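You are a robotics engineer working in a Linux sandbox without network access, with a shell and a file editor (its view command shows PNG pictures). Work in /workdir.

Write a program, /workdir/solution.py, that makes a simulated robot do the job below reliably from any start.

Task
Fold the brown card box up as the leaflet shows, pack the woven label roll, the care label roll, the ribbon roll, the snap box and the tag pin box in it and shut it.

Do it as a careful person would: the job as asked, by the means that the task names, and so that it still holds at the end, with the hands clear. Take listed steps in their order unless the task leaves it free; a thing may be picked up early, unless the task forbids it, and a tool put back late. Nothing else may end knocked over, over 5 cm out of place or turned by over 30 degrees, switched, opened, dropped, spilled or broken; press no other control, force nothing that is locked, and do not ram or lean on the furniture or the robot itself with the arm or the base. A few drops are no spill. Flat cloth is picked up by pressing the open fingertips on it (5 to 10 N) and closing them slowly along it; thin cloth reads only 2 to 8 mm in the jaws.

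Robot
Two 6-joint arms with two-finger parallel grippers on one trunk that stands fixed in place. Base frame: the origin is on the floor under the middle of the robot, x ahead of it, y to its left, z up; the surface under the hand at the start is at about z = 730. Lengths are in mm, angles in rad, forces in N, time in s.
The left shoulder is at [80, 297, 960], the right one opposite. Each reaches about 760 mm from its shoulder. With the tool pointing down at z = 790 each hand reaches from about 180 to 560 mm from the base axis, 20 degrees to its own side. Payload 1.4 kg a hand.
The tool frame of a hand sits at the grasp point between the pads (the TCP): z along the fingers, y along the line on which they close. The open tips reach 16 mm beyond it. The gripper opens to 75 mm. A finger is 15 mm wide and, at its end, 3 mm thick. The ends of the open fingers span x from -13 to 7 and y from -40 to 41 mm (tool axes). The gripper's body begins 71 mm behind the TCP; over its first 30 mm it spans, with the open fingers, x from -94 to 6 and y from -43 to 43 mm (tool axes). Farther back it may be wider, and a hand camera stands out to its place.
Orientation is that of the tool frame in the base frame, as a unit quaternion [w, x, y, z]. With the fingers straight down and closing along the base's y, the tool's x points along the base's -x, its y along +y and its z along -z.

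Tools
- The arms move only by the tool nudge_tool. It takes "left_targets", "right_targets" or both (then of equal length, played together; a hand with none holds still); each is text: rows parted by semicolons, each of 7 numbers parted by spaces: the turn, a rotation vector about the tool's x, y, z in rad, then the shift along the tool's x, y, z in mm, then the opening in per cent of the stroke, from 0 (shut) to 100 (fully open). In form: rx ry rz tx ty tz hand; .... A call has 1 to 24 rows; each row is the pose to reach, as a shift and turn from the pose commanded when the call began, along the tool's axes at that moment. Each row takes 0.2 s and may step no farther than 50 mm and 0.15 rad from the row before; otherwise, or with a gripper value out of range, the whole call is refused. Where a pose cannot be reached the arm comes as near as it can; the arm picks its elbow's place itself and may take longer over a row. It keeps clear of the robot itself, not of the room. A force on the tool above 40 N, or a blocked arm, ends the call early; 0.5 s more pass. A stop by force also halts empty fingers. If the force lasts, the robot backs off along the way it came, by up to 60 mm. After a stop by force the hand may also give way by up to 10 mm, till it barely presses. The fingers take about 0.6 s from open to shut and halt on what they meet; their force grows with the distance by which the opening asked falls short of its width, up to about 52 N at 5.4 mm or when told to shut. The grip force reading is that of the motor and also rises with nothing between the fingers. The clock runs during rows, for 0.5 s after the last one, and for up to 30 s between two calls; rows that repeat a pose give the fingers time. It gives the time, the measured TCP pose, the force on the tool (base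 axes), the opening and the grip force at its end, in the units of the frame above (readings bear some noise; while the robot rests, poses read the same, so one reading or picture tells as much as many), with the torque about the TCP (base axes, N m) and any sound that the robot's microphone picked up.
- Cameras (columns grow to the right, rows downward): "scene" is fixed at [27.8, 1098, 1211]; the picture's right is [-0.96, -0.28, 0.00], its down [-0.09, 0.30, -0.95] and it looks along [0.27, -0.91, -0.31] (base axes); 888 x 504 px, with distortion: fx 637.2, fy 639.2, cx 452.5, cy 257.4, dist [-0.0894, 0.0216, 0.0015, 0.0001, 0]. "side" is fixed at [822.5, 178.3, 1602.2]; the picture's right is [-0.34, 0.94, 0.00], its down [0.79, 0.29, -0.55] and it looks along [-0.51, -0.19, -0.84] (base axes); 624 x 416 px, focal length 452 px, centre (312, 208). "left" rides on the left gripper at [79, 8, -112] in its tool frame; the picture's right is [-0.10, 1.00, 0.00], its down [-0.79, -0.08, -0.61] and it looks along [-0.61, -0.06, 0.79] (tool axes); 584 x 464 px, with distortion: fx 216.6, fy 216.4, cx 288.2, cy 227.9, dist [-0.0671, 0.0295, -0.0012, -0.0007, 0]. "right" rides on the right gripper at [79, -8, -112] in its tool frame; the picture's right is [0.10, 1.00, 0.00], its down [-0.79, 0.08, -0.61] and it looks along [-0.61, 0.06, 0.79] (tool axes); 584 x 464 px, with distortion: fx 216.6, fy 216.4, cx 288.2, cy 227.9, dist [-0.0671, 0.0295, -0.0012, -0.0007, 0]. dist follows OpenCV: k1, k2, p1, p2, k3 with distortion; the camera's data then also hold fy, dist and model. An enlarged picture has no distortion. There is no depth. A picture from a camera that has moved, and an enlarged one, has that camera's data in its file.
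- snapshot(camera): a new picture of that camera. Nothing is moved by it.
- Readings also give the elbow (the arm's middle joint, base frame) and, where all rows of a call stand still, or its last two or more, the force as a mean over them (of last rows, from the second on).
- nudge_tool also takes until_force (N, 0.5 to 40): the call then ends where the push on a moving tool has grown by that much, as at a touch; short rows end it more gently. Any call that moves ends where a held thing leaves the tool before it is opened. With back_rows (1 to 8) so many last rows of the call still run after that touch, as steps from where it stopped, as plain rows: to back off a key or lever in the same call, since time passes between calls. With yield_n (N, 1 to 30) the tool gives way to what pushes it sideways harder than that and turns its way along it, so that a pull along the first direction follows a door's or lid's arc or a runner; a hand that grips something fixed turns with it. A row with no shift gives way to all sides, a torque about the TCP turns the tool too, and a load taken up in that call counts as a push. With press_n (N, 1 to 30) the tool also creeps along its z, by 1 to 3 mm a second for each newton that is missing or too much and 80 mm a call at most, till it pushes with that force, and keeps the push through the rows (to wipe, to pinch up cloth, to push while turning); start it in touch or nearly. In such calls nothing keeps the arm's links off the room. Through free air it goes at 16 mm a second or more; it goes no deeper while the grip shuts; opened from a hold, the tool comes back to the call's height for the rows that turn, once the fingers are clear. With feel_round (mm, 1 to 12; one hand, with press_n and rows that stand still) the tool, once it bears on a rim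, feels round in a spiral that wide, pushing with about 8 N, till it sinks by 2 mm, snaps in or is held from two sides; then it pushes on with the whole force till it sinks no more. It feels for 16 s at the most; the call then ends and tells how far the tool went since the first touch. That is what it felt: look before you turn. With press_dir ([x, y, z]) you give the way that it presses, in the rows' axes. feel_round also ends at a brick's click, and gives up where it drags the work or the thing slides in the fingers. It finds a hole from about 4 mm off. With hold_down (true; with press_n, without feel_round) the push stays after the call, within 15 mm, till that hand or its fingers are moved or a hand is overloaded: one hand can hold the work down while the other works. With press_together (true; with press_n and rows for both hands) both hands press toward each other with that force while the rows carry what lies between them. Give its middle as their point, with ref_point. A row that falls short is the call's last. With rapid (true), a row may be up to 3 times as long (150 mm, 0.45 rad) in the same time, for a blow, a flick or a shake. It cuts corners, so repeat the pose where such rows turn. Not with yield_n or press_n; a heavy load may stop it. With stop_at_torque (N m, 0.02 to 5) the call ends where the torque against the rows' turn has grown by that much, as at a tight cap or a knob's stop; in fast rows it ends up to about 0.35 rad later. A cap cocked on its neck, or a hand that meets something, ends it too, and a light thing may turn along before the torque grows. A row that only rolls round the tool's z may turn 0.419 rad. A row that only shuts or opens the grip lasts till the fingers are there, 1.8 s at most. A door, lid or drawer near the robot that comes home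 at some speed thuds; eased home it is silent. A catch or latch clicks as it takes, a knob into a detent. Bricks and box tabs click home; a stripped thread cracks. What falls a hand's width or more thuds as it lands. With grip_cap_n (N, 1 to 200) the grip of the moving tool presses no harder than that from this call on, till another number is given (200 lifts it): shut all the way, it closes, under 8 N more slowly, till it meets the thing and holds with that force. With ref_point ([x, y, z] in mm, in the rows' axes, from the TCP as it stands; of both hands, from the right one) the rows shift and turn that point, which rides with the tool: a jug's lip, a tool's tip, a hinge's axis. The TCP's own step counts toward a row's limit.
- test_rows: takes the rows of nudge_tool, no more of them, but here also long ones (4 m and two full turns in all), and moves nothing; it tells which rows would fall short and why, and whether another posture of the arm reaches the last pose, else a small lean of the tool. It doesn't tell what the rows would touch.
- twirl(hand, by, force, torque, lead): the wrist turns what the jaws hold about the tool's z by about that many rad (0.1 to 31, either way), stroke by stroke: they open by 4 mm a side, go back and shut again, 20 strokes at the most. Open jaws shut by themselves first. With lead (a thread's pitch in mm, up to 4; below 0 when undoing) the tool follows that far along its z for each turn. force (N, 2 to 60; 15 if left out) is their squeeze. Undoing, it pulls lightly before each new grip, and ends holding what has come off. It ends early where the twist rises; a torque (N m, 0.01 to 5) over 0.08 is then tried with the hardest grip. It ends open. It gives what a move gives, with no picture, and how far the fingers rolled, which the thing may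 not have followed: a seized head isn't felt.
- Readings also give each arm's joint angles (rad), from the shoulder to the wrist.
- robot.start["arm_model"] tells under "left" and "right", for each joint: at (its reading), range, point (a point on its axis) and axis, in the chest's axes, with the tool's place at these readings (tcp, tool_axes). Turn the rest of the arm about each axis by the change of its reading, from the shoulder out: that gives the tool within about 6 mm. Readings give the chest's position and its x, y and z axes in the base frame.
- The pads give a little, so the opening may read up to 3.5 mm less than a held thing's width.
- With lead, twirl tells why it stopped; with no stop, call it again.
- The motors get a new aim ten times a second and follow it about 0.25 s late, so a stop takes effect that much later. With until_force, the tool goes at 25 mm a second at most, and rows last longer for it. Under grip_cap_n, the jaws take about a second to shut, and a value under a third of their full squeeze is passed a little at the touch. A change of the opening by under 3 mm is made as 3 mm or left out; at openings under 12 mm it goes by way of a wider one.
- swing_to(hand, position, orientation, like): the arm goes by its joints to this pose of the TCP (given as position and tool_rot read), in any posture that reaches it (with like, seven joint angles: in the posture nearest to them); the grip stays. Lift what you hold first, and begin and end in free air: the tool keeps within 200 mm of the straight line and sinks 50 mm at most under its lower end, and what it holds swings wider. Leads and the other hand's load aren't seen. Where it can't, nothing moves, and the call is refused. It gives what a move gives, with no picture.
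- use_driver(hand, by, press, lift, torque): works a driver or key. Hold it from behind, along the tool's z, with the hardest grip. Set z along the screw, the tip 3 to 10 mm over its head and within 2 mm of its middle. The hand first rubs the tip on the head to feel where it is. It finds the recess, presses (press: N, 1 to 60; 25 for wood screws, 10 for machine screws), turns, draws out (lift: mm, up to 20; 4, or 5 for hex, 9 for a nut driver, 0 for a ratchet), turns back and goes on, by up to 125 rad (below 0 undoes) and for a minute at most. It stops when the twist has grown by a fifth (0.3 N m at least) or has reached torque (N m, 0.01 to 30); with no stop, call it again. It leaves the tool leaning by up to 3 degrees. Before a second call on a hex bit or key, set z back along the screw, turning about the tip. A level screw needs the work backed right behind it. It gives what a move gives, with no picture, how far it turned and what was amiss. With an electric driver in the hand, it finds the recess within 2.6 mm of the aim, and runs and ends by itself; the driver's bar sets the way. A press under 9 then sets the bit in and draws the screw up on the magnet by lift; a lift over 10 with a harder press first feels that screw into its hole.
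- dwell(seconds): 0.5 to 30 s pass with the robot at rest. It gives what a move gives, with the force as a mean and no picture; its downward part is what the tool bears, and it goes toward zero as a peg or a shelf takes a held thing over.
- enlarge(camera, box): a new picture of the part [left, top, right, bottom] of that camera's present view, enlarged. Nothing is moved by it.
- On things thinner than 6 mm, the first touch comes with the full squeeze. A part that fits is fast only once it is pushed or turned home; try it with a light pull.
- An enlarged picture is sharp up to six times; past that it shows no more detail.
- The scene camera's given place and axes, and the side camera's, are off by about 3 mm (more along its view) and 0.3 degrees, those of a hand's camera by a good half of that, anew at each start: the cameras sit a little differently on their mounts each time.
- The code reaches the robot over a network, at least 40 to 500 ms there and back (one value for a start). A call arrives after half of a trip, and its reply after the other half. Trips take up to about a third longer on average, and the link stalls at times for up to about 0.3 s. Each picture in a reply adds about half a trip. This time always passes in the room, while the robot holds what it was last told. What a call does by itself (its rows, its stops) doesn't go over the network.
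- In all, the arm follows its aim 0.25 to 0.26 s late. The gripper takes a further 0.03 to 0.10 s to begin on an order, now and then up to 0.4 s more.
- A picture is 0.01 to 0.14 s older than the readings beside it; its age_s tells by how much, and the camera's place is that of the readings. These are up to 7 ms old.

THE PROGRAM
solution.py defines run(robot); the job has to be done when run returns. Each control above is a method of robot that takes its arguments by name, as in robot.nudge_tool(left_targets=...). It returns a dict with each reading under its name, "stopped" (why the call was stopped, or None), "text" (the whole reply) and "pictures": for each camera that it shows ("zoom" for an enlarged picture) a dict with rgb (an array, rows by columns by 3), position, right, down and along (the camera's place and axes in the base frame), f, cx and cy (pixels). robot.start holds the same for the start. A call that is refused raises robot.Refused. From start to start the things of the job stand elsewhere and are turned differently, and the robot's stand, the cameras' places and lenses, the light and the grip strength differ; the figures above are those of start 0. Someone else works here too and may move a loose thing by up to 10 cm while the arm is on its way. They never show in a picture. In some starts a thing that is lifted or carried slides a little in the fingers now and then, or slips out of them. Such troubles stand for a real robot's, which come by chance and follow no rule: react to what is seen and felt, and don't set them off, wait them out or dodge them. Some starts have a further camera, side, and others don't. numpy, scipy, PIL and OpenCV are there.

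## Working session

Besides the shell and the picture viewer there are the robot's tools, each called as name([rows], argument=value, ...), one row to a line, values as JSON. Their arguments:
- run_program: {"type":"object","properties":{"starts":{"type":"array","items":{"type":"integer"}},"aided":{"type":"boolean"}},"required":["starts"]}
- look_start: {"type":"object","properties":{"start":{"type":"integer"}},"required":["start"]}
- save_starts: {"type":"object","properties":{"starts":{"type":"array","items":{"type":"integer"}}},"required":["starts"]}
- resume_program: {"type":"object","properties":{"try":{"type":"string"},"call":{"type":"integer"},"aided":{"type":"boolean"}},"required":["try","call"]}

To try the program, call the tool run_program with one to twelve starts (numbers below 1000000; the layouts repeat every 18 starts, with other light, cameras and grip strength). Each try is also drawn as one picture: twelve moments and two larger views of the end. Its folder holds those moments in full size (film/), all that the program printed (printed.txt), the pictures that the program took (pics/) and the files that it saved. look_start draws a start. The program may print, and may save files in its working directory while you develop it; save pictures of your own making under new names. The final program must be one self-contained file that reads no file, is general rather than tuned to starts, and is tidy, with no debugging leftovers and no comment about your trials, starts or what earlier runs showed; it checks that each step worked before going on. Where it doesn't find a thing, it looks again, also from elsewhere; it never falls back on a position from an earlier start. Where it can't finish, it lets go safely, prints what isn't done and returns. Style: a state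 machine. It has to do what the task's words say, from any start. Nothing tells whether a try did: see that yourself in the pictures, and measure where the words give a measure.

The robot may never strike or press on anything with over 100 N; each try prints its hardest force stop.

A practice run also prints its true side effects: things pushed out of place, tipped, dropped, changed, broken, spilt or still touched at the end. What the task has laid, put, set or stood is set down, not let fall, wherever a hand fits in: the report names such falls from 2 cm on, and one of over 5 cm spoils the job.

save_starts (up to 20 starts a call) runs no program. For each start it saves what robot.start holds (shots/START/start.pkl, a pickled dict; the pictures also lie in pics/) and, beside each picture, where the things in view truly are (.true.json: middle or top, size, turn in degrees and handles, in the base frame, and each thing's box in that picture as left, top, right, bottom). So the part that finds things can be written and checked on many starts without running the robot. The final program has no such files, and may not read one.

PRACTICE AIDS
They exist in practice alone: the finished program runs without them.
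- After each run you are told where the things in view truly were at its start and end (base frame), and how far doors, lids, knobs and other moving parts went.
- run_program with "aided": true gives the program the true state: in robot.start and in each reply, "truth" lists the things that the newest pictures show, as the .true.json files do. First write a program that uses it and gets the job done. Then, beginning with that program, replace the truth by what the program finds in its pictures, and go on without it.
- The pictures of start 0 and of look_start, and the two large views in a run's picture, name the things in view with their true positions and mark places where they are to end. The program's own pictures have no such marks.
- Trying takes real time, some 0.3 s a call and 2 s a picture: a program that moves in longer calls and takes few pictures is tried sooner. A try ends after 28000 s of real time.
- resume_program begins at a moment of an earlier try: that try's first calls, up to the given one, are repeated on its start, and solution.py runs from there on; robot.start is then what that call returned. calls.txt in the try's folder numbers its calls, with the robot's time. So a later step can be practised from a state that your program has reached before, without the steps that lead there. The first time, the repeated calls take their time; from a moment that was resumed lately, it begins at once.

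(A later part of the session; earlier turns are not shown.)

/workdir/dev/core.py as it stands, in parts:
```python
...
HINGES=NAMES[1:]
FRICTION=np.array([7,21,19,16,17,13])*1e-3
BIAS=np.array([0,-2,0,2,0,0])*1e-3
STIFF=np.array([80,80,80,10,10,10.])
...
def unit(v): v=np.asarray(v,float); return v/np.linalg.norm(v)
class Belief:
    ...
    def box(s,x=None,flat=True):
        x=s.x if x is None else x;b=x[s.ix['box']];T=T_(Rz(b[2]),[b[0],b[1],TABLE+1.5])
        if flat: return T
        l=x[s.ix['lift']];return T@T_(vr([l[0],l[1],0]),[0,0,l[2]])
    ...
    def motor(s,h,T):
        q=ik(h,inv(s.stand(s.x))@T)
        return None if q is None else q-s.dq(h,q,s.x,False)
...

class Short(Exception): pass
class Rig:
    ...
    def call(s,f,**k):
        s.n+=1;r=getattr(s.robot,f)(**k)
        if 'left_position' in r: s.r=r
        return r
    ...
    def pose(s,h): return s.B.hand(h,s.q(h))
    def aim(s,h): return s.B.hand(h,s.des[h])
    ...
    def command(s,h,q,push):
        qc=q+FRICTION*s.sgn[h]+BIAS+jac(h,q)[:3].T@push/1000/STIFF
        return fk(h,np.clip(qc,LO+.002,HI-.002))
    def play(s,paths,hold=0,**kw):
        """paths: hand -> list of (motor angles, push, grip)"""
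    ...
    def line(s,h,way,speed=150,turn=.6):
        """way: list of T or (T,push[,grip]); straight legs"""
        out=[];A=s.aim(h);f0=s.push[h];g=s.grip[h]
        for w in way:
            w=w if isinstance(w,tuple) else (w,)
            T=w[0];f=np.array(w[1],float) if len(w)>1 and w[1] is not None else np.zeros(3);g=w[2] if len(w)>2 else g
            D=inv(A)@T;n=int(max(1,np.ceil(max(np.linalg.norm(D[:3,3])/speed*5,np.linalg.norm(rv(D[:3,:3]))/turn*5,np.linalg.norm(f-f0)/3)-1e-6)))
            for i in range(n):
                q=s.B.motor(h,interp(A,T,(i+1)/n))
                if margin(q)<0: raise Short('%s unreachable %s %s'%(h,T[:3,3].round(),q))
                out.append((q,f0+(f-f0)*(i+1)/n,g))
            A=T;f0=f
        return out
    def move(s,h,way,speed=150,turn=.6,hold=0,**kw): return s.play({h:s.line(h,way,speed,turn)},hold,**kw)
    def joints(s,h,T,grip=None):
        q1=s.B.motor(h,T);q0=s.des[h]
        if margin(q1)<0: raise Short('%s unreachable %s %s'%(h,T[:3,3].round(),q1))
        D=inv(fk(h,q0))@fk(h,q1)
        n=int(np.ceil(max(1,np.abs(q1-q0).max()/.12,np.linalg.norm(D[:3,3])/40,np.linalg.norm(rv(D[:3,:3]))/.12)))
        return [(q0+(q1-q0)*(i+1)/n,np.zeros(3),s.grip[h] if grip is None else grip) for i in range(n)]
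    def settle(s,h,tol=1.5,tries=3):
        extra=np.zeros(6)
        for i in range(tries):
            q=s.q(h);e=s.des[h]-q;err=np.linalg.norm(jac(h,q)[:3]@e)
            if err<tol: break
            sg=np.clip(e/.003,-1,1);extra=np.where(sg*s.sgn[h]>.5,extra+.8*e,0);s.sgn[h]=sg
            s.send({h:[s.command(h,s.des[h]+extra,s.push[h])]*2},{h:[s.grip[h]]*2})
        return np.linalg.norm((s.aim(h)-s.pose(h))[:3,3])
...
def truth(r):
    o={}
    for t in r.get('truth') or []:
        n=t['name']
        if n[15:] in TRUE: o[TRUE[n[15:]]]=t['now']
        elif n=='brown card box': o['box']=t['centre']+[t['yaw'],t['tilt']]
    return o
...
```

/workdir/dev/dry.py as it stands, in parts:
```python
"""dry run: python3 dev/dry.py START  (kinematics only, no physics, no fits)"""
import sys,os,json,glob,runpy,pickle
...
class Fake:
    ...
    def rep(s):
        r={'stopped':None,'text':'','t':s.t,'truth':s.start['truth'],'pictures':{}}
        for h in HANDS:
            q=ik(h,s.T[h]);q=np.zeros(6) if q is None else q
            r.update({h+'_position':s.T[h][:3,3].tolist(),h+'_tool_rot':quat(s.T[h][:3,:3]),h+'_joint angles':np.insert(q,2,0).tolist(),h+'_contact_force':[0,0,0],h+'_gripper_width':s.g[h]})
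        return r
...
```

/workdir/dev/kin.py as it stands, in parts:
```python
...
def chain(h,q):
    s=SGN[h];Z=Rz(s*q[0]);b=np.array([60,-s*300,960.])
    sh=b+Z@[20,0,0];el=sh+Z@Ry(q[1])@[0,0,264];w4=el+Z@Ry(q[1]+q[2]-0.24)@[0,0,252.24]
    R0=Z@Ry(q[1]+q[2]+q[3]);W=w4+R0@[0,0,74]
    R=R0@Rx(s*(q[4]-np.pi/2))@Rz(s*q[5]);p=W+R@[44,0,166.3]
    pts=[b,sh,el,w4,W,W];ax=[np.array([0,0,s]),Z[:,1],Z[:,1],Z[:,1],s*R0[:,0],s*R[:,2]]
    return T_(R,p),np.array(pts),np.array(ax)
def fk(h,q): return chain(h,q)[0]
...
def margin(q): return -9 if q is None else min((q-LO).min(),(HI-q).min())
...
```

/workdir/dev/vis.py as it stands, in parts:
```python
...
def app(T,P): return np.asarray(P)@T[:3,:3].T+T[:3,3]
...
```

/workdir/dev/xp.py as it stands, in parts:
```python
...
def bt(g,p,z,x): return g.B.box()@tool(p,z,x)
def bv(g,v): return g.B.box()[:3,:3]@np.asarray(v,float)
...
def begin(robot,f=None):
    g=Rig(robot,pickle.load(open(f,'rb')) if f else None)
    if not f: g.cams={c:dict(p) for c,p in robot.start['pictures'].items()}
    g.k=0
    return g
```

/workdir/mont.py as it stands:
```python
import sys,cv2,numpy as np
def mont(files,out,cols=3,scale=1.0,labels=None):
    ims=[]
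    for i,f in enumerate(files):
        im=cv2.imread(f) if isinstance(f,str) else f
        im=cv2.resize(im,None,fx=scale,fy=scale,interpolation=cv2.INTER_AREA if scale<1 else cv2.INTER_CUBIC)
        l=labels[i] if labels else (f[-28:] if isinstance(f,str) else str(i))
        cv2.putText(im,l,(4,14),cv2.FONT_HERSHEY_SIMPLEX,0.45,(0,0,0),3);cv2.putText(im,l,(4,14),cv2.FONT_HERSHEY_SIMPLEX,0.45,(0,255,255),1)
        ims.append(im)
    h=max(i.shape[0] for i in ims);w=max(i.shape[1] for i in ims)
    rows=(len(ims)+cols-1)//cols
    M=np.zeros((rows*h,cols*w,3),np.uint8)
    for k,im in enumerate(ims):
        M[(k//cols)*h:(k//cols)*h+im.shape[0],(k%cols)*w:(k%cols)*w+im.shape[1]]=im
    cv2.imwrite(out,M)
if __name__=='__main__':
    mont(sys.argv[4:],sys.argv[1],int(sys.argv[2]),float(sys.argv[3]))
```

run_program(starts=[4,9])

```text
start 4: the program ran to its end; ended at 303 s after 130 calls; force stops 0; side effects: none; picture: runs/014_start4/film.png
truly, at the start (base frame, mm): brown card box middle [379.0, 28.0, 731.0], turned 177.0 degrees; woven label roll middle [491.0, -284.0, 739.0], turned 12.0 degrees; brown card box inside top [379.0, 26.0, 733.0], turned 177.0 degrees; care label roll middle [602.0, -163.0, 740.0], turned -83.0 degrees; ribbon roll middle [576.0, 24.0, 738.0], turned -171.0 degrees; snap box middle [693.0, 242.0, 740.0], turned 122.0 degrees; tag pin box middle [600.0, 123.0, 740.0], turned -125.0 degrees; brown card box wall top middle [384.0, 143.0, 731.0], turned to -0.0 degrees (shut 90.0, open 0.0); brown card box inner wall middle [386.0, 168.0, 731.0], turned to 0.0 degrees (shut 90.0, open 0.0); brown card box front wall middle [383.0, 117.0, 731.0], turned to -0.0 degrees (shut 90.0, open 0.0); brown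 card box right front ear middle [264.0, 125.0, 731.0], turned to -0.0 degrees (shut 90.0, open 0.0); brown card box left front ear middle [502.0, 114.0, 731.0], turned to -0.0 degrees (shut 90.0, open 0.0); brown card box right side middle [260.0, 33.0, 731.0], turned to 0.0 degrees (shut 90.0, open 0.0); brown card box left side middle [498.0, 22.0, 731.0], turned to 0.0 degrees (shut 90.0, open 0.0); brown card box back wall middle [375.0, -62.0, 731.0], turned to -0.0 degrees (shut 90.0, open 0.0); brown card box right back ear middle [256.0, -56.0, 731.0], turned to 0.0 degrees (shut 90.0, open 0.0)
truly, at the end (base frame, mm): brown card box middle [379.0, 28.0, 731.0], turned 177.0 degrees; woven label roll middle [491.0, -284.0, 739.0], turned 12.0 degrees; brown card box inside top [379.0, 26.0, 733.0], turned 177.0 degrees; care label roll middle [602.0, -163.0, 740.0], turned -83.0 degrees; ribbon roll middle [576.0, 24.0, 738.0], turned -171.0 degrees; snap box middle [693.0, 242.0, 740.0], turned 122.0 degrees; tag pin box middle [600.0, 123.0, 740.0], turned -125.0 degrees; brown card box lid flap middle [367.0, -225.0, 731.0], turned to 0.0 degrees (shut 90.0, open 0.0); brown card box left front ear middle [502.0, 114.0, 731.0], turned to -0.0 degrees (shut 90.0, open 0.0); brown card box lid middle [371.0, -146.0, 731.0], turned to -0.0 degrees (shut 90.0, open 0.0); brown card box right lid wing middle [262.0, -143.0, 731.0], turned to 0.0 degrees (shut 90.0, open 0.0); brown card box left side middle [498.0, 22.0, 731.0], turned to 0.0 degrees (shut 90.0, open 0.0); brown card box left lid wing middle [479.0, -153.0, 731.0], turned to 0.0 degrees (shut 90.0, open 0.0); brown card box inner wall middle [386.0, 168.0, 731.0], turned to 0.0 degrees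 (shut 90.0, open 0.0); brown card box wall top middle [384.0, 143.0, 731.0], turned to -0.0 degrees (shut 90.0, open 0.0); brown card box front wall middle [383.0, 117.0, 731.0], turned to -0.0 degrees (shut 90.0, open 0.0)
truly, parts that move: brown card box wall top turns from 90 (shut) to 0 (open) degrees: -0 at the start, -0 to -0 on the way, -0 at the end; brown card box inner wall turns from 90 (shut) to 0 (open) degrees: 0 at the start, 0 to 0 on the way, 0 at the end; brown card box front wall turns from 90 (shut) to 0 (open) degrees: -0 at the start, -0 to -0 on the way, -0 at the end; brown card box right front ear turns from 90 (shut) to 0 (open) degrees: -0 at the start, -0 to -0 on the way, -0 at the end; brown card box left front ear turns from 90 (shut) to 0 (open) degrees: -0 at the start, -0 to -0 on the way, -0 at the end; brown card box right side turns from 90 (shut) to 0 (open) degrees: 0 at the start, 0 to 0 on the way, 0 at the end; brown card box left side turns from 90 (shut) to 0 (open) degrees: 0 at the start, 0 to 0 on the way, 0 at the end; brown card box back wall turns from 90 (shut) to 0 (open) degrees: -0 at the start, -0 to -0 on the way, -0 at the end

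start 9: the program ran to its end; ended at 293 s after 130 calls; force stops 0; side effects: none; picture: runs/014_start9/film.png
truly, at the start (base frame, mm): brown card box middle [417.0, 162.0, 731.0], turned 155.0 degrees; woven label roll middle [667.0, -96.0, 739.0], turned -137.0 degrees; brown card box inside top [416.0, 160.0, 733.0], turned 155.0 degrees; care label roll middle [659.0, 0.0, 740.0], turned 82.0 degrees; ribbon roll middle [518.0, -154.0, 738.0], turned 57.0 degrees; snap box middle [638.0, 89.0, 740.0], turned 14.0 degrees; tag pin box middle [667.0, 269.0, 740.0], turned 68.0 degrees; brown card box lid flap middle [309.0, -67.0, 731.0], turned to 0.0 degrees (shut 90.0, open 0.0); brown card box lid middle [343.0, 5.0, 731.0], turned to -0.0 degrees (shut 90.0, open 0.0); brown card box right lid wing middle [244.0, 49.0, 731.0], turned to 0.0 degrees (shut 90.0, open 0.0); brown card box right side middle [309.0, 212.0, 731.0], turned to 0.0 degrees (shut 90.0, open 0.0); brown card box right front ear middle [348.0, 295.0, 731.0], turned to -0.0 degrees (shut 90.0, open 0.0); brown card box back wall middle [379.0, 81.0, 731.0], turned to -0.0 degrees (shut 90.0, open 0.0); brown card box right back ear middle [272.0, 132.0, 731.0], turned to 0.0 degrees (shut 90.0, open 0.0); brown card box left lid wing middle [440.0, -44.0, 731.0], turned to 0.0 degrees (shut 90.0, open 0.0); brown card box front wall middle [455.0, 242.0, 731.0], turned to -0.0 degrees (shut 90.0, open 0.0)
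truly, at the end (base frame, mm): brown card box middle [417.0, 162.0, 731.0], turned 155.0 degrees; woven label roll middle [667.0, -96.0, 739.0], turned -137.0 degrees; brown card box inside top [416.0, 160.0, 733.0], turned 155.0 degrees; care label roll middle [659.0, 0.0, 740.0], turned 82.0 degrees; ribbon roll middle [518.0, -154.0, 738.0], turned 57.0 degrees; snap box middle [638.0, 89.0, 740.0], turned 14.0 degrees; tag pin box middle [667.0, 269.0, 740.0], turned 68.0 degrees; brown card box left front ear middle [564.0, 194.0, 731.0], turned to -0.0 degrees (shut 90.0, open 0.0); brown card box left side middle [525.0, 111.0, 731.0], turned to 0.0 degrees (shut 90.0, open 0.0); brown card box front wall middle [455.0, 242.0, 731.0], turned to -0.0 degrees (shut 90.0, open 0.0); brown card box wall top middle [466.0, 266.0, 731.0], turned to -0.0 degrees (shut 90.0, open 0.0); brown card box left back ear middle [487.0, 31.0, 731.0], turned to 0.0 degrees (shut 90.0, open 0.0); brown card box inner wall middle [477.0, 289.0, 731.0], turned to 0.0 degrees (shut 90.0, open 0.0); brown card box lid flap middle [309.0, -67.0, 731.0], turned to 0.0 degrees (shut 90.0, open 0.0); brown card box back wall middle [379.0, 81.0, 731.0], turned to -0.0 degrees (shut 90.0, open 0.0); brown card box left lid wing middle [440.0, -44.0, 731.0], turned to 0.0 degrees (shut 90.0, open 0.0)
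truly, parts that move: brown card box lid flap turns from 90 (shut) to 0 (open) degrees: 0 at the start, 0 to 0 on the way, 0 at the end; brown card box lid turns from 90 (shut) to 0 (open) degrees: -0 at the start, -0 to -0 on the way, -0 at the end; brown card box right lid wing turns from 90 (shut) to 0 (open) degrees: 0 at the start, 0 to 0 on the way, 0 at the end; brown card box right side turns from 90 (shut) to 0 (open) degrees: 0 at the start, 0 to 0 on the way, 0 at the end; brown card box right front ear turns from 90 (shut) to 0 (open) degrees: -0 at the start, -0 to -0 on the way, -0 at the end; brown card box back wall turns from 90 (shut) to 0 (open) degrees: -0 at the start, -0 to -0 on the way, -0 at the end; brown card box right back ear turns from 90 (shut) to 0 (open) degrees: 0 at the start, 0 to 0 on the way, 0 at the end; brown card box left lid wing turns from 90 (shut) to 0 (open) degrees: 0 at the start, 0 to 0 on the way, 0 at the end
```

```bash
cd /workdir; cat > dev/fric_fit.py <<'EOF'
import pickle,sys;sys.path.insert(0,'dev')
from kin import *
np.set_printoptions(precision=1,suppress=True,linewidth=200)
def grav(h,q):
    # levers (m) of forearm mid, wrist, hand about each joint
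    T,P,A=chain(h,q);pts=[(P[1]+P[2])/2,(P[2]+P[3])/2,(P[3]+P[4])/2,T[:3,:3]@[-30,0,-105]+T[:3,3]]
    m=[1.3,1.0,.45,.9];G=np.zeros(6)
    for c,mm,n in zip(pts,m,(2,3,4,6)):
        G[:n]+=(np.cross(c-P[:n],[0,0,-9.81*mm])*A[:n]).sum(1)/1000
    return G
for run in ('014_start4','014_start9'):
  L=pickle.load(open(f'runs/{run}/log.pkl','rb'))
  for h in ('left','right'):
    D=[l for l in L if l[0]==h];print(run,h)
    for j in range(6):
        X=[];y=[];tg=[]
        for _,tag,dq,des,qc,q,sg,*_ in D:
            if tag in('big','small') and abs(dq[j])>.02:
                s=np.sign(dq[j]);G=grav(h,q)[j];X.append([s,s*abs(G),1,G]);y.append((qc-q)[j]*1e3);tg.append(tag)
        X=np.array(X);y=np.array(y);tg=np.array(tg)
        c=np.linalg.lstsq(X,y,rcond=1e-6)[0];r=y-X@c;c0=np.linalg.lstsq(X[:,[0,2]],y,rcond=None)[0]
        print(' J',j+1,len(y),'coef',c,'G %.1f..%.1f'%(X[:,3].min(),X[:,3].max()),'rms %.1f (const %.1f)'%(r.std(),(y-X[:,[0,2]]@c0).std()),c0,'big-small %.1f'%((r*X[:,0])[tg=='big'].mean()-(r*X[:,0])[tg=='small'].mean()))
    for t in ('big','wait','small','dith0','dith1'):
        E=np.array([l[3]-l[5] for l in D if l[1]==t])*1e3;P=np.array([(fk(h,l[5])-fk(h,l[3]))[:3,3] for l in D if l[1]==t])
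        print(' ',t,'mean',E.mean(0),'sd',E.std(0),'pos',P.mean(0),P.std(0))
EOF
python3 dev/fric_fit.py
```

```text
014_start4 left
 J 1 69 coef [7.1 0.  1.4 0. ] G 0.0..0.0 rms 2.9 (const 2.9) [7.1 1.4] big-small -0.9
 J 2 88 coef [ 6.6  2.3 -6.4  0.6] G 3.9..11.8 rms 4.8 (const 6.8) [24.6 -1.1] big-small -1.4
 J 3 93 coef [ 5.5  2.5 26.7 -7.5] G 3.5..4.9 rms 8.2 (const 8.5) [17.1 -6.3] big-small -0.3
 J 4 84 coef [14.1 13.5  3.2  1.6] G -0.3..0.8 rms 5.7 (const 6.4) [18.5  2.9] big-small -2.2
 J 5 74 coef [12.7 12.1  2.6 -7.2] G -0.3..0.3 rms 3.3 (const 3.8) [15.   2.3] big-small 1.6
 J 6 77 coef [12.9  4.5  1.1 -6.4] G -0.1..0.1 rms 3.4 (const 3.4) [13.   1.2] big-small 3.5
  big mean [ 0.5  2.9 -4.7 -0.2  1.1  0.3] sd [3.3 7.1 7.7 8.6 4.6 5.1] pos [-1.5  0.1 -0.1] [2.  1.3 2.9]
  wait mean [-0.5  4.4 -6.8 -0.8  1.7  0.2] sd [2.6 5.1 8.4 6.6 5.4 4.3] pos [-2.2 -0.2 -0.3] [1.7 0.5 3. ]
  small mean [ 1.7  1.3 -6.6  1.3  2.6  1. ] sd [2.5 7.8 8.7 6.1 3.9 3.1] pos [-1.5  0.4 -1.1] [1.7 1.1 2.7]
  dith0 mean [ 1.5 -1.9 -7.9  3.2  3.   1.6] sd [2.  4.6 5.7 3.7 3.  2.5] pos [-1.9  0.4 -2.7] [1.2 1.1 2.7]
  dith1 mean [  2.   -1.5 -11.7   4.3   3.    2.4] sd [2.4 6.7 8.8 3.4 1.7 2.6] pos [-2.5  0.6 -3.3] [1.5 1.  2.3]
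014_start4 right
 J 1 66 coef [7.6 0.  0.1 0. ] G 0.0..0.0 rms 3.0 (const 3.0) [7.6 0.1] big-small -1.2
 J 2 78 coef [ 5.2  2.4 -1.9 -0.3] G 3.7..11.7 rms 3.9 (const 6.1) [23.6 -2.2] big-small 0.1
 J 3 92 coef [ 14.5   0.6 -15.5   3.2] G 3.7..4.9 rms 5.8 (const 5.9) [17.1 -1.4] big-small 0.8
 J 4 87 coef [12.6  8.8 -1.5  0. ] G -0.3..0.8 rms 4.3 (const 4.7) [15.4 -1.7] big-small -0.5
 J 5 72 coef [ 14.2   5.2  -0.9 -14. ] G -0.3..0.3 rms 2.7 (const 3.4) [15.7 -1.6] big-small -0.1
 J 6 74 coef [10.  39.5 -0.3 11.2] G -0.1..0.0 rms 3.0 (const 3.0) [11.2 -0.3] big-small 0.7
  big mean [ 0.1  0.9 -0.8 -3.9 -1.3 -0.4] sd [4.1 6.4 5.6 5.9 3.1 4.5] pos [-1.1 -0.3  0.1] [1.2 1.6 2.5]
  wait mean [-1.9 -1.2 -1.3 -1.4 -2.   0.6] sd [3.4 4.5 5.3 5.7 4.3 4. ] pos [-1.   0.3 -0.7] [1.  1.5 2.4]
  small mean [-0.2 -0.6 -1.6 -3.7 -1.4 -0.1] sd [2.3 6.3 6.3 5.2 4.  3.7] pos [-1.4 -0.4 -0.8] [1.6 1.  2.7]
  dith0 mean [ 0.9 -1.3 -1.7 -3.4 -1.1  0.9] sd [2.6 3.4 4.2 2.9 4.2 2.8] pos [-1.3 -0.9 -1. ] [1.3 0.8 1.3]
  dith1 mean [-0.1 -5.2 -6.   0.3 -2.1  0.8] sd [1.8 4.8 7.2 3.7 1.2 1.9] pos [-1.7 -0.5 -3.8] [0.9 0.7 3.4]
014_start9 left
 J 1 69 coef [7.4 0.  0.2 0. ] G 0.0..0.0 rms 3.0 (const 3.0) [7.4 0.2] big-small -2.7
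 J 2 89 coef [ 6.9  2.4 -2.3  0. ] G 3.8..11.8 rms 3.5 (const 5.8) [25.2 -1.5] big-small -0.4
 J 3 93 coef [ 6.3  2.5 17.8 -5.1] G 3.5..4.9 rms 6.1 (const 6.3) [17.7 -4.9] big-small 1.0
 J 4 84 coef [13.5  9.2 -0.1 -0.7] G -0.3..0.8 rms 4.9 (const 5.3) [16.6 -0.8] big-small 0.4
 J 5 74 coef [14.2 16.2  1.6 -7.6] G -0.3..0.3 rms 3.5 (const 4.2) [17.1  1.4] big-small 1.3
 J 6 77 coef [ 16.7  -0.7   2.9 -20.1] G -0.1..0.1 rms 3.3 (const 3.4) [16.6  3.1] big-small 2.4
  big mean [ 1.5  3.5 -5.3 -3.9  2.4  3.2] sd [4.1 7.2 7.4 6.6 4.7 6.8] pos [-2.3  0.5 -0.2] [1.5 1.9 2.3]
  wait mean [ 1.7  4.5 -7.3 -3.7  3.6  3.4] sd [2.9 6.8 5.9 4.5 4.4 5.7] pos [-2.8  0.6 -0.6] [1.2 0.8 1.9]
  small mean [-0.   0.5 -4.9 -1.7  0.6  2.6] sd [2.4 6.8 6.1 5.4 3.8 3.7] pos [-1.9  0.1 -1.2] [1.6 1.1 2.8]
  dith0 mean [-0.9 -3.7 -6.   1.8 -0.2  0.7] sd [2.  4.1 4.4 4.  2.4 2.5] pos [-1.9 -0.2 -3.2] [1.6 1.1 2.8]
  dith1 mean [-0.9 -3.6 -7.3  1.5  0.   1.6] sd [1.8 5.5 5.5 3.9 2.2 2. ] pos [-2.3 -0.2 -3.2] [1.1 0.6 2.5]
014_start9 right
 J 1 66 coef [7.3 0.  0.7 0. ] G 0.0..0.0 rms 2.8 (const 2.8) [7.3 0.7] big-small -1.1
 J 2 78 coef [ 8.4  1.8  3.1 -0.6] G 3.6..11.7 rms 4.5 (const 5.9) [22.2 -0.3] big-small 0.7
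 J 3 92 coef [-12.4   6.5  -1.5  -0.8] G 3.7..4.9 rms 4.6 (const 4.9) [16.5 -5.5] big-small 0.8
 J 4 87 coef [15.3 11.5  0.4  1.4] G -0.3..0.7 rms 3.7 (const 4.4) [18.9  0.5] big-small 0.6
 J 5 72 coef [ 13.   14.8   2.5 -11.4] G -0.3..0.3 rms 3.1 (const 3.7) [15.7  1.7] big-small -0.3
 J 6 74 coef [13.3  2.  -0.1  4.8] G -0.1..0.0 rms 3.2 (const 3.2) [13.3 -0.1] big-small 2.7
  big mean [ 0.3  3.9 -7.  -1.3  0.8 -1.1] sd [3.6 5.6 5.5 5.3 4.3 4.2] pos [-2.2 -0.2 -0.4] [1.7 1.5 2.3]
  wait mean [ 0.2  1.  -6.6 -2.3  1.2 -0.2] sd [3.4 4.  5.5 4.1 4.1 2.4] pos [-2.7 -0.1 -1.5] [1.6 1.6 2.3]
  small mean [ 0.5  1.2 -5.4 -1.9  2.   0.3] sd [2.2 5.8 5.3 5.  3.7 3. ] pos [-2.1 -0.2 -1.1] [1.8 0.9 2.6]
  dith0 mean [ 0.1 -1.3 -3.9 -1.8  0.6 -0.2] sd [2.1 3.8 4.5 2.7 2.9 2.7] pos [-1.9 -0.3 -1.5] [1.7 1.  2.1]
  dith1 mean [ 0.5 -1.3 -6.1 -0.1  2.   0.6] sd [1.9 3.8 5.7 5.  1.9 2. ] pos [-1.8 -0.  -2.1] [1.  0.5 1.8]
```

```bash
cd /workdir
python3 - <<'EOF'
s=open('dev/core.py').read()
s=s.replace("FRICTION=np.array([7,21,19,16,17,13])*1e-3\nBIAS=np.array([0,-2,0,2,0,0])*1e-3",
"FRICTION=np.array([7.3,6.5,6.5,14,13.5,13])*1e-3\nLOADFRICTION=np.array([2.3,2.3,2.4,10,12,10])*1e-3\nBIAS=np.array([0,-2,-4.5,0,1,1])*1e-3")
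s=s.replace("""        qc=q+FRICTION*s.sgn[h]+BIAS+jac(h,q)[:3].T@push/1000/STIFF
""","""        tau=jac(h,q)[:3].T@push/1000
        qc=q+(FRICTION+LOADFRICTION*np.abs(tau-gravity(h,q)))*s.sgn[h]+BIAS+tau/STIFF
""")
s=s.replace("class Short(Exception)","""def gravity(h,q):
    T,P,A=chain(h,q);G=np.zeros(6)
    for c,m,n in zip([(P[1]+P[2])/2,(P[2]+P[3])/2,(P[3]+P[4])/2,app(T,[-30,0,-105])],(1.3,1.0,.45,.9),(2,3,4,6)):
        G[:n]+=(np.cross(c-P[:n],[0,0,-9.81*m])*A[:n]).sum(1)/1000
    return G
class Short(Exception)""")
open('dev/core.py','w').write(s)
s=open('dev/dry.py').read()
s=s.replace("h+'_contact_force':[0,0,0],","h+'_contact_force':[0,0,0],h+'_ft_torque':[0,0,0],h+'_grip_force':0,").replace("'text':'','t'","'text':'t: 0','t'")
open('dev/dry.py','w').write(s)
EOF
cat >> dev/xp.py <<'EOF'
def pad(g,p,z,n,w,sx=1):
    """pose whose finger has its inner tip edge at p (box frame), pad facing n; w opening mm; sx picks the roll"""
    z=unit(z);n=unit(np.asarray(n,float)-z*(z@np.asarray(n,float)));y=sx*n
    return g.B.box()@T_(np.stack([np.cross(y,z),y,z],1),np.asarray(p,float)+n*w/2-16*z)
def padtip(g,h,sx=1):
    return app(inv(g.B.box())@g.pose(h),[0,-sx*g.r[h+'_gripper_width']/2,16])
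def hpeek(g,h,tag,box=(150,130,430,330)):
    z=g.call('enlarge',camera=h,box=list(box));g.k+=1;t=truth(z)
    cv2.imwrite('k%02d_%s.jpg'%(g.k,tag),cv2.convertScaleAbs(z['pictures']['zoom']['rgb'][...,::-1].copy(),alpha=1.15));return t
EOF
cat > /tmp/t.py <<'EOF'
import sys;sys.path.insert(0,'/workdir/dev')
from xp import *
class G: pass
g=G();g.__dict__.update(pickle.load(open('/workdir/runs/011_start4/s0.pkl','rb')))
for sx in (1,-1):
  for t in (0,.1,.2,.3):
    for l in (0,.3):
      q=g.B.motor('left',pad(g,[-152,-30,-1.5],[t,l,-1],[1,0,0],75,sx));print(sx,t,l,None if q is None else (q*57.3).round(),round(margin(q),2))
EOF
python3 /tmp/t.py
```

```text
1 0 0 [ 25.  62.  65.  54.  90. 111.] 0.12
1 0 0.3 [ 19.  59.  76.  40.  74. 106.] 0.21
1 0.1 0 [ 24.  69.  51.  66.  88. 110.] 0.14
1 0.1 0.3 [ 19.  64.  65.  52.  72. 104.] 0.25
1 0.2 0 [ 24.  80.  28.  83.  86. 109.] 0.08
1 0.2 0.3 [ 18.  71.  51.  65.  71. 101.] 0.29
1 0.3 0 None -9
1 0.3 0.3 [18. 82. 29. 82. 70. 99.] 0.1
-1 0 0 [ 34.  75.  38.  67.  90. -60.] 0.36
-1 0 0.3 [ 29.  63.  63.  48.  75. -64.] 0.7
-1 0.1 0 None -9
-1 0.1 0.3 [ 28.  69.  49.  60.  72. -67.] 0.48
-1 0.2 0 None -9
-1 0.2 0.3 [ 27.  81.  24.  79.  70. -69.] 0.16
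-1 0.3 0 None -9
-1 0.3 0.3 None -9
```

```bash
cd /workdir; cat > solution.py <<'EOF'
import sys;sys.path.insert(0,'/workdir/dev')
from xp import *
def run(robot):
    g=begin(robot,'/workdir/runs/011_start4/s0.pkl');g.grip['left']=100
    H=lambda z:bt(g,[30,45,z],[-.35,-.6,-1],[1,1,0])
    P=lambda x,z:pad(g,[x,-30,z],[.15,.15,-1],[1,0,0],75,1)
    def pk(tag):
        t=hpeek(g,'left',tag,(130,150,370,330));print(tag,{k:v for k,v in t.items() if k=='box' or abs(v)>1},padtip(g,'left').round(1),g.r['left_contact_force'])
    g.play({'right':g.joints('right',H(40)),'left':g.joints('left',P(-152,30))})
    g.move('right',[H(3),(H(3),[0,0,-10])],speed=60)
    g.move('left',[P(-152,12)],speed=60);print(g.settle('left'));pk('above')
    g.move('left',[P(-152,-1),(P(-152,-1),[0,0,-3])],speed=30,hold=1);pk('table')
    g.move('left',[(P(-141.7,-1),[0,0,-2]),(P(-141.7,-1),bv(g,[5,0,-2]))],speed=20,hold=1);pk('touch')
    for a0,a1 in ((0,10),(10,20),(20,40),(40,60)):
        way=[]
        for a in np.radians(np.arange(a0+5,a1+1,5)):
            way.append((P(-96.5-45.2*np.cos(a),45.2*np.sin(a)-1),bv(g,[4*np.cos(a),0,-2*np.sin(a)])))
        g.move('left',way,speed=30);pk('a%d'%a1)
    g.move('left',[P(-104,30)],speed=30);pk('a90')
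    g.move('left',[P(-145,25)],speed=60);pk('rel')
    g.move('left',[P(-104,30),P(-85,30)],speed=40);pk('a120')
    g.move('left',[P(-145,25)],speed=60);pk('rel')
    g.call('dwell',seconds=20);pk('later')
EOF
python3 dev/dry.py 4
```

```text
dry ok
```

resume_program(try="011_start4", call=15, aided=true)

```text
start 4: the program ran to its end; ended at 79 s after 29 calls; force stops 0; side effects: trims box is still touched; picture: runs/015_start4/film.png
truly, at the start (base frame, mm): brown card box middle [379.0, 28.0, 731.0], turned 177.0 degrees; woven label roll middle [491.0, -284.0, 739.0], turned 12.0 degrees; brown card box inside top [379.0, 26.0, 733.0], turned 177.0 degrees; care label roll middle [602.0, -163.0, 740.0], turned -83.0 degrees; ribbon roll middle [576.0, 24.0, 738.0], turned -171.0 degrees; snap box middle [693.0, 242.0, 740.0], turned 122.0 degrees; tag pin box middle [600.0, 123.0, 740.0], turned -125.0 degrees; brown card box wall top middle [384.0, 143.0, 731.0], turned to -0.0 degrees (shut 90.0, open 0.0); brown card box inner wall middle [386.0, 168.0, 731.0], turned to 0.0 degrees (shut 90.0, open 0.0); brown card box front wall middle [383.0, 117.0, 731.0], turned to -0.0 degrees (shut 90.0, open 0.0); brown card box right front ear middle [264.0, 125.0, 731.0], turned to -0.0 degrees (shut 90.0, open 0.0); brown card box left front ear middle [502.0, 114.0, 731.0], turned to -0.0 degrees (shut 90.0, open 0.0); brown card box right side middle [260.0, 33.0, 731.0], turned to 0.0 degrees (shut 90.0, open 0.0); brown card box left side middle [498.0, 22.0, 731.0], turned to 0.0 degrees (shut 90.0, open 0.0); brown card box back wall middle [375.0, -62.0, 731.0], turned to -0.0 degrees (shut 90.0, open 0.0); brown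 card box right back ear middle [256.0, -56.0, 731.0], turned to 0.0 degrees (shut 90.0, open 0.0)
truly, at the end (base frame, mm): brown card box middle [376.0, 32.0, 731.0], turned 179.0 degrees; woven label roll middle [491.0, -284.0, 739.0], turned 12.0 degrees; brown card box inside top [376.0, 30.0, 733.0], turned 179.0 degrees; care label roll middle [602.0, -163.0, 740.0], turned -83.0 degrees; ribbon roll middle [576.0, 24.0, 738.0], turned -171.0 degrees; snap box middle [693.0, 242.0, 740.0], turned 122.0 degrees; tag pin box middle [600.0, 123.0, 740.0], turned -125.0 degrees; brown card box back wall middle [375.0, -57.0, 731.0], turned to 0.1 degrees (shut 90.0, open 0.0); brown card box left side middle [495.0, 31.0, 732.0], turned to 0.0 degrees (shut 90.0, open 0.0); brown card box left front ear middle [496.0, 122.0, 732.0], turned to -0.0 degrees (shut 90.0, open 0.0); brown card box right back ear middle [256.0, -55.0, 732.0], turned to 0.1 degrees (shut 90.0, open 0.0); brown card box right side middle [257.0, 33.0, 732.0], turned to 0.1 degrees (shut 90.0, open 0.0); brown card box left back ear middle [494.0, -58.0, 732.0], turned to 0.1 degrees (shut 90.0, open 0.0); brown card box lid middle [375.0, -141.0, 732.0], turned to -0.1 degrees (shut 90.0, open 0.0); brown card box front wall middle [377.0, 121.0, 732.0], turned to -0.0 degrees (shut 90.0, open 0.0); brown card box right lid wing middle [266.0, -143.0, 732.0], turned to 0.0 degrees (shut 90.0, open 0.0)
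truly, parts that move: brown card box wall top turns from 90 (shut) to 0 (open) degrees: -0 at the start, -0 to -0 on the way, -0 at the end; brown card box inner wall turns from 90 (shut) to 0 (open) degrees: 0 at the start, 0 to 0 on the way, -0 at the end; brown card box front wall turns from 90 (shut) to 0 (open) degrees: -0 at the start, -0 to -0 on the way, -0 at the end; brown card box right front ear turns from 90 (shut) to 0 (open) degrees: -0 at the start, -0 to -0 on the way, -0 at the end; brown card box left front ear turns from 90 (shut) to 0 (open) degrees: -0 at the start, -0 to -0 on the way, -0 at the end; brown card box right side turns from 90 (shut) to 0 (open) degrees: 0 at the start, 0 to 0.1 on the way, 0.1 at the end; brown card box left side turns from 90 (shut) to 0 (open) degrees: 0 at the start, 0 to 4.2 on the way, 0 at the end; brown card box back wall turns from 90 (shut) to 0 (open) degrees: -0 at the start, -0 to 0.1 on the way, 0.1 at the end
5.227032257452376
above {'box': [380.0, 28.0, 731.0, 177.0, 0]} [-154.8  -29.4   17. ] [-2.9, 1.5, 0.9]
table {'box': [380.0, 28.0, 731.0, 177.0, 0]} [-150.1  -31.2    0.5] [-1.6, 1.8, 6.8]
touch {'box': [380.0, 29.0, 731.0, 177.0, 0]} [-145.5  -30.4    1.9] [7.4, -0.5, 2.2]
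a10 {'box': [380.0, 29.0, 731.0, 177.0, 0], 'sideL': 1.1} [-139.7  -31.     3.5] [8.7, -1.2, -3.9]
a20 {'box': [378.0, 30.0, 731.0, 178.0, 0], 'sideL': 4.2} [-137.8  -33.9    5.9] [8.7, -0.8, -3.8]
a40 {'box': [376.0, 32.0, 731.0, 179.0, 0]} [-107.5  -35.2   14.7] [5.8, -1.8, -1.7]
a60 {'box': [376.0, 32.0, 731.0, 179.0, 0]} [-103.6  -36.2   26.6] [5.1, -1.3, -0.7]
a90 {'box': [376.0, 32.0, 731.0, 179.0, 0]} [-104.6  -33.1   29.2] [5.4, -0.8, -1.3]
rel {'box': [376.0, 32.0, 731.0, 179.0, 0]} [-147.4  -31.4   25.2] [-5.7, 1.2, 0.4]
a120 {'box': [376.0, 32.0, 731.0, 179.0, 0]} [-82.5 -29.7  28.9] [4.6, -1.8, -1.2]
rel {'box': [376.0, 32.0, 731.0, 179.0, 0]} [-150.   -29.    26.5] [-5.1, 2.3, 0.3]
later {'box': [376.0, 32.0, 731.0, 179.0, 0]} [-147.7  -31.5   25.5] [-3.4, 0.9, 0.4]
```

```bash
cd /workdir; python3 mont.py v/a.png 3 0.8 runs/015_start4/k0[1-6]*.jpg
```

```text
(no output)
```

View /workdir/v/a.png

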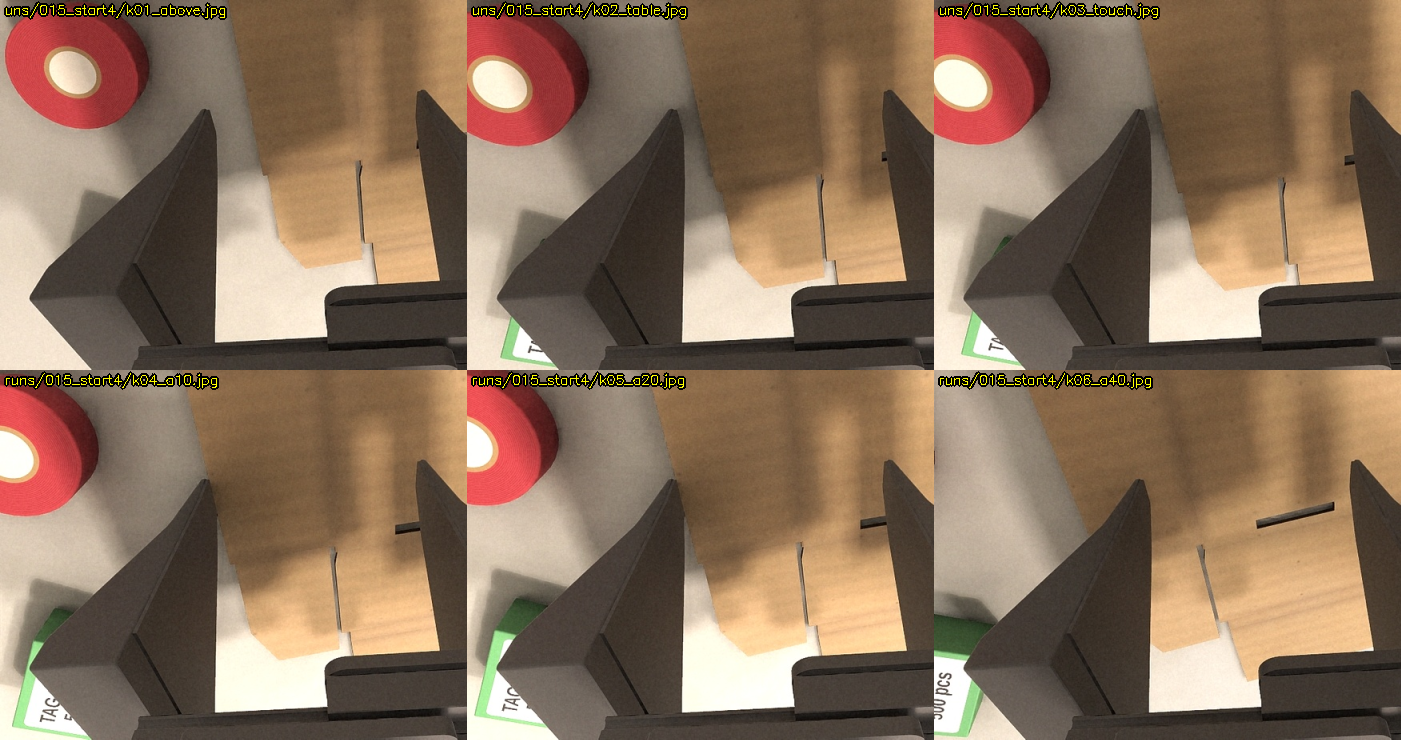

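```bash
cd /workdir; python3 - <<'EOF'
s=open('dev/core.py').read()
s=s.replace("tau=jac(h,q)[:3].T@push/1000","tau=jac(h,q).T@wrench(push)*[1]")
s=s.replace("tau=jac(h,q).T@wrench(push)*[1]","w=wrench(push);J=jac(h,q);tau=J[:3].T@w[:3]/1000+J[3:].T@w[3:]")
s=s.replace("class Short(Exception)","def wrench(f): return np.zeros(6) if f is None else np.r_[f,np.zeros(6-len(f))]\nclass Short(Exception)")
s=s.replace("out=[];A=s.aim(h);f0=s.push[h];g=s.grip[h]","out=[];A=s.aim(h);f0=wrench(s.push[h]);g=s.grip[h]")
s=s.replace("f=np.array(w[1],float) if len(w)>1 and w[1] is not None else np.zeros(3)","f=wrench(w[1] if len(w)>1 else None)")
s=s.replace("np.linalg.norm(f-f0)/3)","np.linalg.norm(f-f0)/4)")
open('dev/core.py','w').write(s)
EOF
cat >> dev/xp.py <<'EOF'
def at(T,p,f):
    """wrench about the TCP of T for force f applied at base point p"""
    return np.r_[f,np.cross((np.asarray(p)-T[:3,3])/1000,f)]
def bp(g,p): return app(g.B.box(),p)
EOF
cat > solution.py <<'EOF'
import sys;sys.path.insert(0,'/workdir/dev')
from xp import *
def run(robot):
    g=begin(robot,'/workdir/runs/011_start4/s0.pkl');g.grip['left']=100;h='left'
    def P(x,z,t,w,f=0,gr=None):
        t=np.radians(t);p=[x,-10,z];T=pad(g,p,[-np.sin(t),0,-np.cos(t)],[-1,0,0],w,-1)
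        return (T,at(T,bp(g,p),[0,0,-f]),w/.75 if gr is None else gr)
    def pk(tag):
        t=hpeek(g,h,tag,(130,150,400,330));r=g.r
        print(tag,{k:v for k,v in t.items() if k=='box' or abs(v)>.5},padtip(g,h,1).round(1),padtip(g,h,-1).round(1),r['left_contact_force'],r['left_gripper_width'],r['left_grip_force'])
    g.play({h:g.joints(h,P(-76,30,0,75)[0])})
    g.move(h,[P(-76,10,0,75)],speed=60);pk('above')
    g.move(h,[P(-76,1.5,0,75),P(-76,1.5,0,75,15)],speed=30,hold=1);pk('anchor')
    g.move(h,[P(-76,1.5,-3.5,75,15)],speed=30,hold=1);pk('table')
    g.move(h,[P(-76,1.5,-3.7,65,15,0)],speed=30,hold=6,grip_cap_n=8);pk('pinch')
    for t in (0,5,10,20,30):
        g.move(h,[P(-76,1.5,t,g.r['left_gripper_width'],15,0)],turn=.2);pk('t%d'%t)
    g.move(h,[P(-76,1.5,30,75,15)],hold=2);pk('rel')
    g.move(h,[P(-76,1.5,0,75,15)],hold=2);pk('down')
    for w in (55,45,35,25,18):
        g.move(h,[P(-76,1.5,10,w,15)],hold=2,grip_cap_n=200);pk('w%d'%w)
    g.move(h,[P(-76,1.5,10,75,15)],hold=2);pk('rel')
    g.call('dwell',seconds=20);pk('later')
EOF
python3 dev/dry.py 4
```

```text
t5 {'box': [379.0, 28.0, 731.0, 177.0, 0]} [-39.9 -40.1 -41.7] [-39.9 -40.1 -41.7] [0, 0, 0] 0.0 0
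t10 {'box': [379.0, 28.0, 731.0, 177.0, 0]} [-31.5 -42.8 -43.3] [-31.5 -42.8 -43.3] [0, 0, 0] 0.0 0
t20 {'box': [379.0, 28.0, 731.0, 177.0, 0]} [-15.6 -48.4 -49.4] [-15.6 -48.4 -49.4] [0, 0, 0] 0.0 0

Traceback (most recent call last):
  File "/workdir/dev/dry.py", line 39, in <module>
    with contextlib.redirect_stdout(o): runpy.run_path('/workdir/solution.py')['run'](f)
                                        ~~~~~~~~~~~~~~~~~~~~~~~~~~~~~~~~~~~~~~~~~~~~~^^^
  File "/workdir/solution.py", line 17, in run
    g.move(h,[P(-76,1.5,t,g.r['left_gripper_width'],15,0)],turn=.2);pk('t%d'%t)
    ~~~~~~^^^^^^^^^^^^^^^^^^^^^^^^^^^^^^^^^^^^^^^^^^^^^^^^^^^^^^^^^
  File "/workdir/dev/core.py", line 167, in move
    def move(s,h,way,speed=150,turn=.6,hold=0,**kw): return s.play({h:s.line(h,way,speed,turn)},hold,**kw)
                                                                      ~~~~~~^^^^^^^^^^^^^^^^^^
  File "/workdir/dev/core.py", line 163, in line
    if margin(q)<0: raise Short('%s unreachable %s %s'%(h,T[:3,3].round(),q))
                    ^^^^^^^^^^^^^^^^^^^^^^^^^^^^^^^^^^^^^^^^^^^^^^^^^^^^^^^^^
core.Short: left unreachable [446.  33. 747.] [0.6 0.8 1.9 0.2 1.8 2.1]
```

resume_program(try="011_start4", call=15, aided=true)

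```text
start 4: the program crashed; ended at 46 s after 17 calls; force stops 0; side effects: trims box is still touched; picture: runs/016_start4/film.png
truly, at the start (base frame, mm): brown card box middle [379.0, 28.0, 731.0], turned 177.0 degrees; woven label roll middle [491.0, -284.0, 739.0], turned 12.0 degrees; brown card box inside top [379.0, 26.0, 733.0], turned 177.0 degrees; care label roll middle [602.0, -163.0, 740.0], turned -83.0 degrees; ribbon roll middle [576.0, 24.0, 738.0], turned -171.0 degrees; snap box middle [693.0, 242.0, 740.0], turned 122.0 degrees; tag pin box middle [600.0, 123.0, 740.0], turned -125.0 degrees; brown card box wall top middle [384.0, 143.0, 731.0], turned to -0.0 degrees (shut 90.0, open 0.0); brown card box inner wall middle [386.0, 168.0, 731.0], turned to 0.0 degrees (shut 90.0, open 0.0); brown card box front wall middle [383.0, 117.0, 731.0], turned to -0.0 degrees (shut 90.0, open 0.0); brown card box right front ear middle [264.0, 125.0, 731.0], turned to -0.0 degrees (shut 90.0, open 0.0); brown card box left front ear middle [502.0, 114.0, 731.0], turned to -0.0 degrees (shut 90.0, open 0.0); brown card box right side middle [260.0, 33.0, 731.0], turned to 0.0 degrees (shut 90.0, open 0.0); brown card box left side middle [498.0, 22.0, 731.0], turned to 0.0 degrees (shut 90.0, open 0.0); brown card box back wall middle [375.0, -62.0, 731.0], turned to -0.0 degrees (shut 90.0, open 0.0); brown card box right back ear middle [256.0, -56.0, 731.0], turned to 0.0 degrees (shut 90.0, open 0.0)
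truly, at the end (base frame, mm): brown card box middle [387.0, 29.0, 731.0], turned 177.0 degrees; woven label roll middle [491.0, -284.0, 739.0], turned 12.0 degrees; brown card box inside top [387.0, 28.0, 733.0], turned 177.0 degrees; care label roll middle [602.0, -163.0, 740.0], turned -83.0 degrees; ribbon roll middle [576.0, 24.0, 738.0], turned -171.0 degrees; snap box middle [693.0, 242.0, 740.0], turned 122.0 degrees; tag pin box middle [600.0, 123.0, 740.0], turned -125.0 degrees; brown card box left side middle [506.0, 23.0, 732.0], turned to 0.1 degrees (shut 90.0, open 0.0); brown card box left front ear middle [511.0, 114.0, 732.0], turned to 0.0 degrees (shut 90.0, open 0.0); brown card box left back ear middle [501.0, -66.0, 732.0], turned to 0.1 degrees (shut 90.0, open 0.0); brown card box front wall middle [392.0, 118.0, 732.0], turned to 0.0 degrees (shut 90.0, open 0.0); brown card box back wall middle [382.0, -60.0, 731.0], turned to 0.0 degrees (shut 90.0, open 0.0); brown card box wall top middle [393.0, 144.0, 732.0], turned to -0.0 degrees (shut 90.0, open 0.0); brown card box inner wall middle [395.0, 170.0, 732.0], turned to -0.0 degrees (shut 90.0, open 0.0); brown card box left lid wing middle [486.0, -153.0, 732.0], turned to 0.0 degrees (shut 90.0, open 0.0); brown card box right side middle [268.0, 36.0, 732.0], turned to 0.0 degrees (shut 90.0, open 0.0)
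truly, parts that move: brown card box wall top turns from 90 (shut) to 0 (open) degrees: -0 at the start, -0 to -0 on the way, -0 at the end; brown card box inner wall turns from 90 (shut) to 0 (open) degrees: 0 at the start, 0 to 0 on the way, -0 at the end; brown card box front wall turns from 90 (shut) to 0 (open) degrees: -0 at the start, -0 to -0 on the way, 0 at the end; brown card box right front ear turns from 90 (shut) to 0 (open) degrees: -0 at the start, -0 to -0 on the way, -0 at the end; brown card box left front ear turns from 90 (shut) to 0 (open) degrees: -0 at the start, -0 to -0 on the way, 0 at the end; brown card box right side turns from 90 (shut) to 0 (open) degrees: 0 at the start, 0 to 0 on the way, 0 at the end; brown card box left side turns from 90 (shut) to 0 (open) degrees: 0 at the start, 0 to 11.9 on the way, 0.1 at the end; brown card box back wall turns from 90 (shut) to 0 (open) degrees: -0 at the start, -0 to 0.1 on the way, 0 at the end
above {'box': [379.0, 28.0, 731.0, 177.0, 0]} [-145.6  -10.6    6.2] [-70.6 -10.5   7.3] [0.0, -0.2, 1.0] 75.0 0.1
anchor {'box': [379.0, 27.0, 731.0, 177.0, 0]} [-147.3  -10.9    0.2] [-72.3 -10.7   0.9] [0.6, 2.1, 18.0] 75.0 0.0
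table {'box': [380.0, 28.0, 732.0, 177.0, 0]} [-149.1  -13.7   -2.2] [-74.9 -14.5   2.2] [-7.4, 3.6, 16.6] 74.4 0.0
pinch {'box': [380.0, 27.0, 731.0, 177.0, 0]} [-143.1  -11.7   -1.2] [-82.  -12.2   1.4] [0.4, 0.2, 13.5] 61.2 7.8
t0 {'box': [380.0, 27.0, 731.0, 177.0, 0], 'sideL': 5.1} [-141.8  -11.     2.7] [-81.  -11.7   1.7] [3.3, -0.6, 14.4] 60.9 6.6
t5 {'box': [380.0, 27.0, 731.0, 177.0, 0], 'sideL': 11.9} [-140.8  -11.3    7.2] [-80.5 -12.    1.4] [3.9, -0.2, 14.5] 60.6 5.0
t10 {'box': [381.0, 28.0, 731.0, 177.0, 0]} [-127.6  -12.9    9.2] [-84.8 -12.8   1.4] [0.7, 1.7, 15.6] 43.5 0.0
t20 {'box': [387.0, 29.0, 731.0, 177.0, 0]} [-89.1 -15.    0.4] [-89.1 -15.    0.4] [0.5, 0.0, 11.2] 0.0 11.1
Traceback (most recent call last):
  File "solution.py", line 17, in run
    g.move(h,[P(-76,1.5,t,g.r['left_gripper_width'],15,0)],turn=.2);pk('t%d'%t)
    ~~~~~~^^^^^^^^^^^^^^^^^^^^^^^^^^^^^^^^^^^^^^^^^^^^^^^^^^^^^^^^^
  File "/workdir/dev/core.py", line 167, in move
    def move(s,h,way,speed=150,turn=.6,hold=0,**kw): return s.play({h:s.line(h,way,speed,turn)},hold,**kw)
                                                                      ~~~~~~^^^^^^^^^^^^^^^^^^
  File "/workdir/dev/core.py", line 163, in line
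    if margin(q)<0: raise Short('%s unreachable %s %s'%(h,T[:3,3].round(),q))
                    ^^^^^^^^^^^^^^^^^^^^^^^^^^^^^^^^^^^^^^^^^^^^^^^^^^^^^^^^^
core.Short: left unreachable [446.  33. 747.] [ 0.6  0.7  2.  -0.   1.8  2.1]
```

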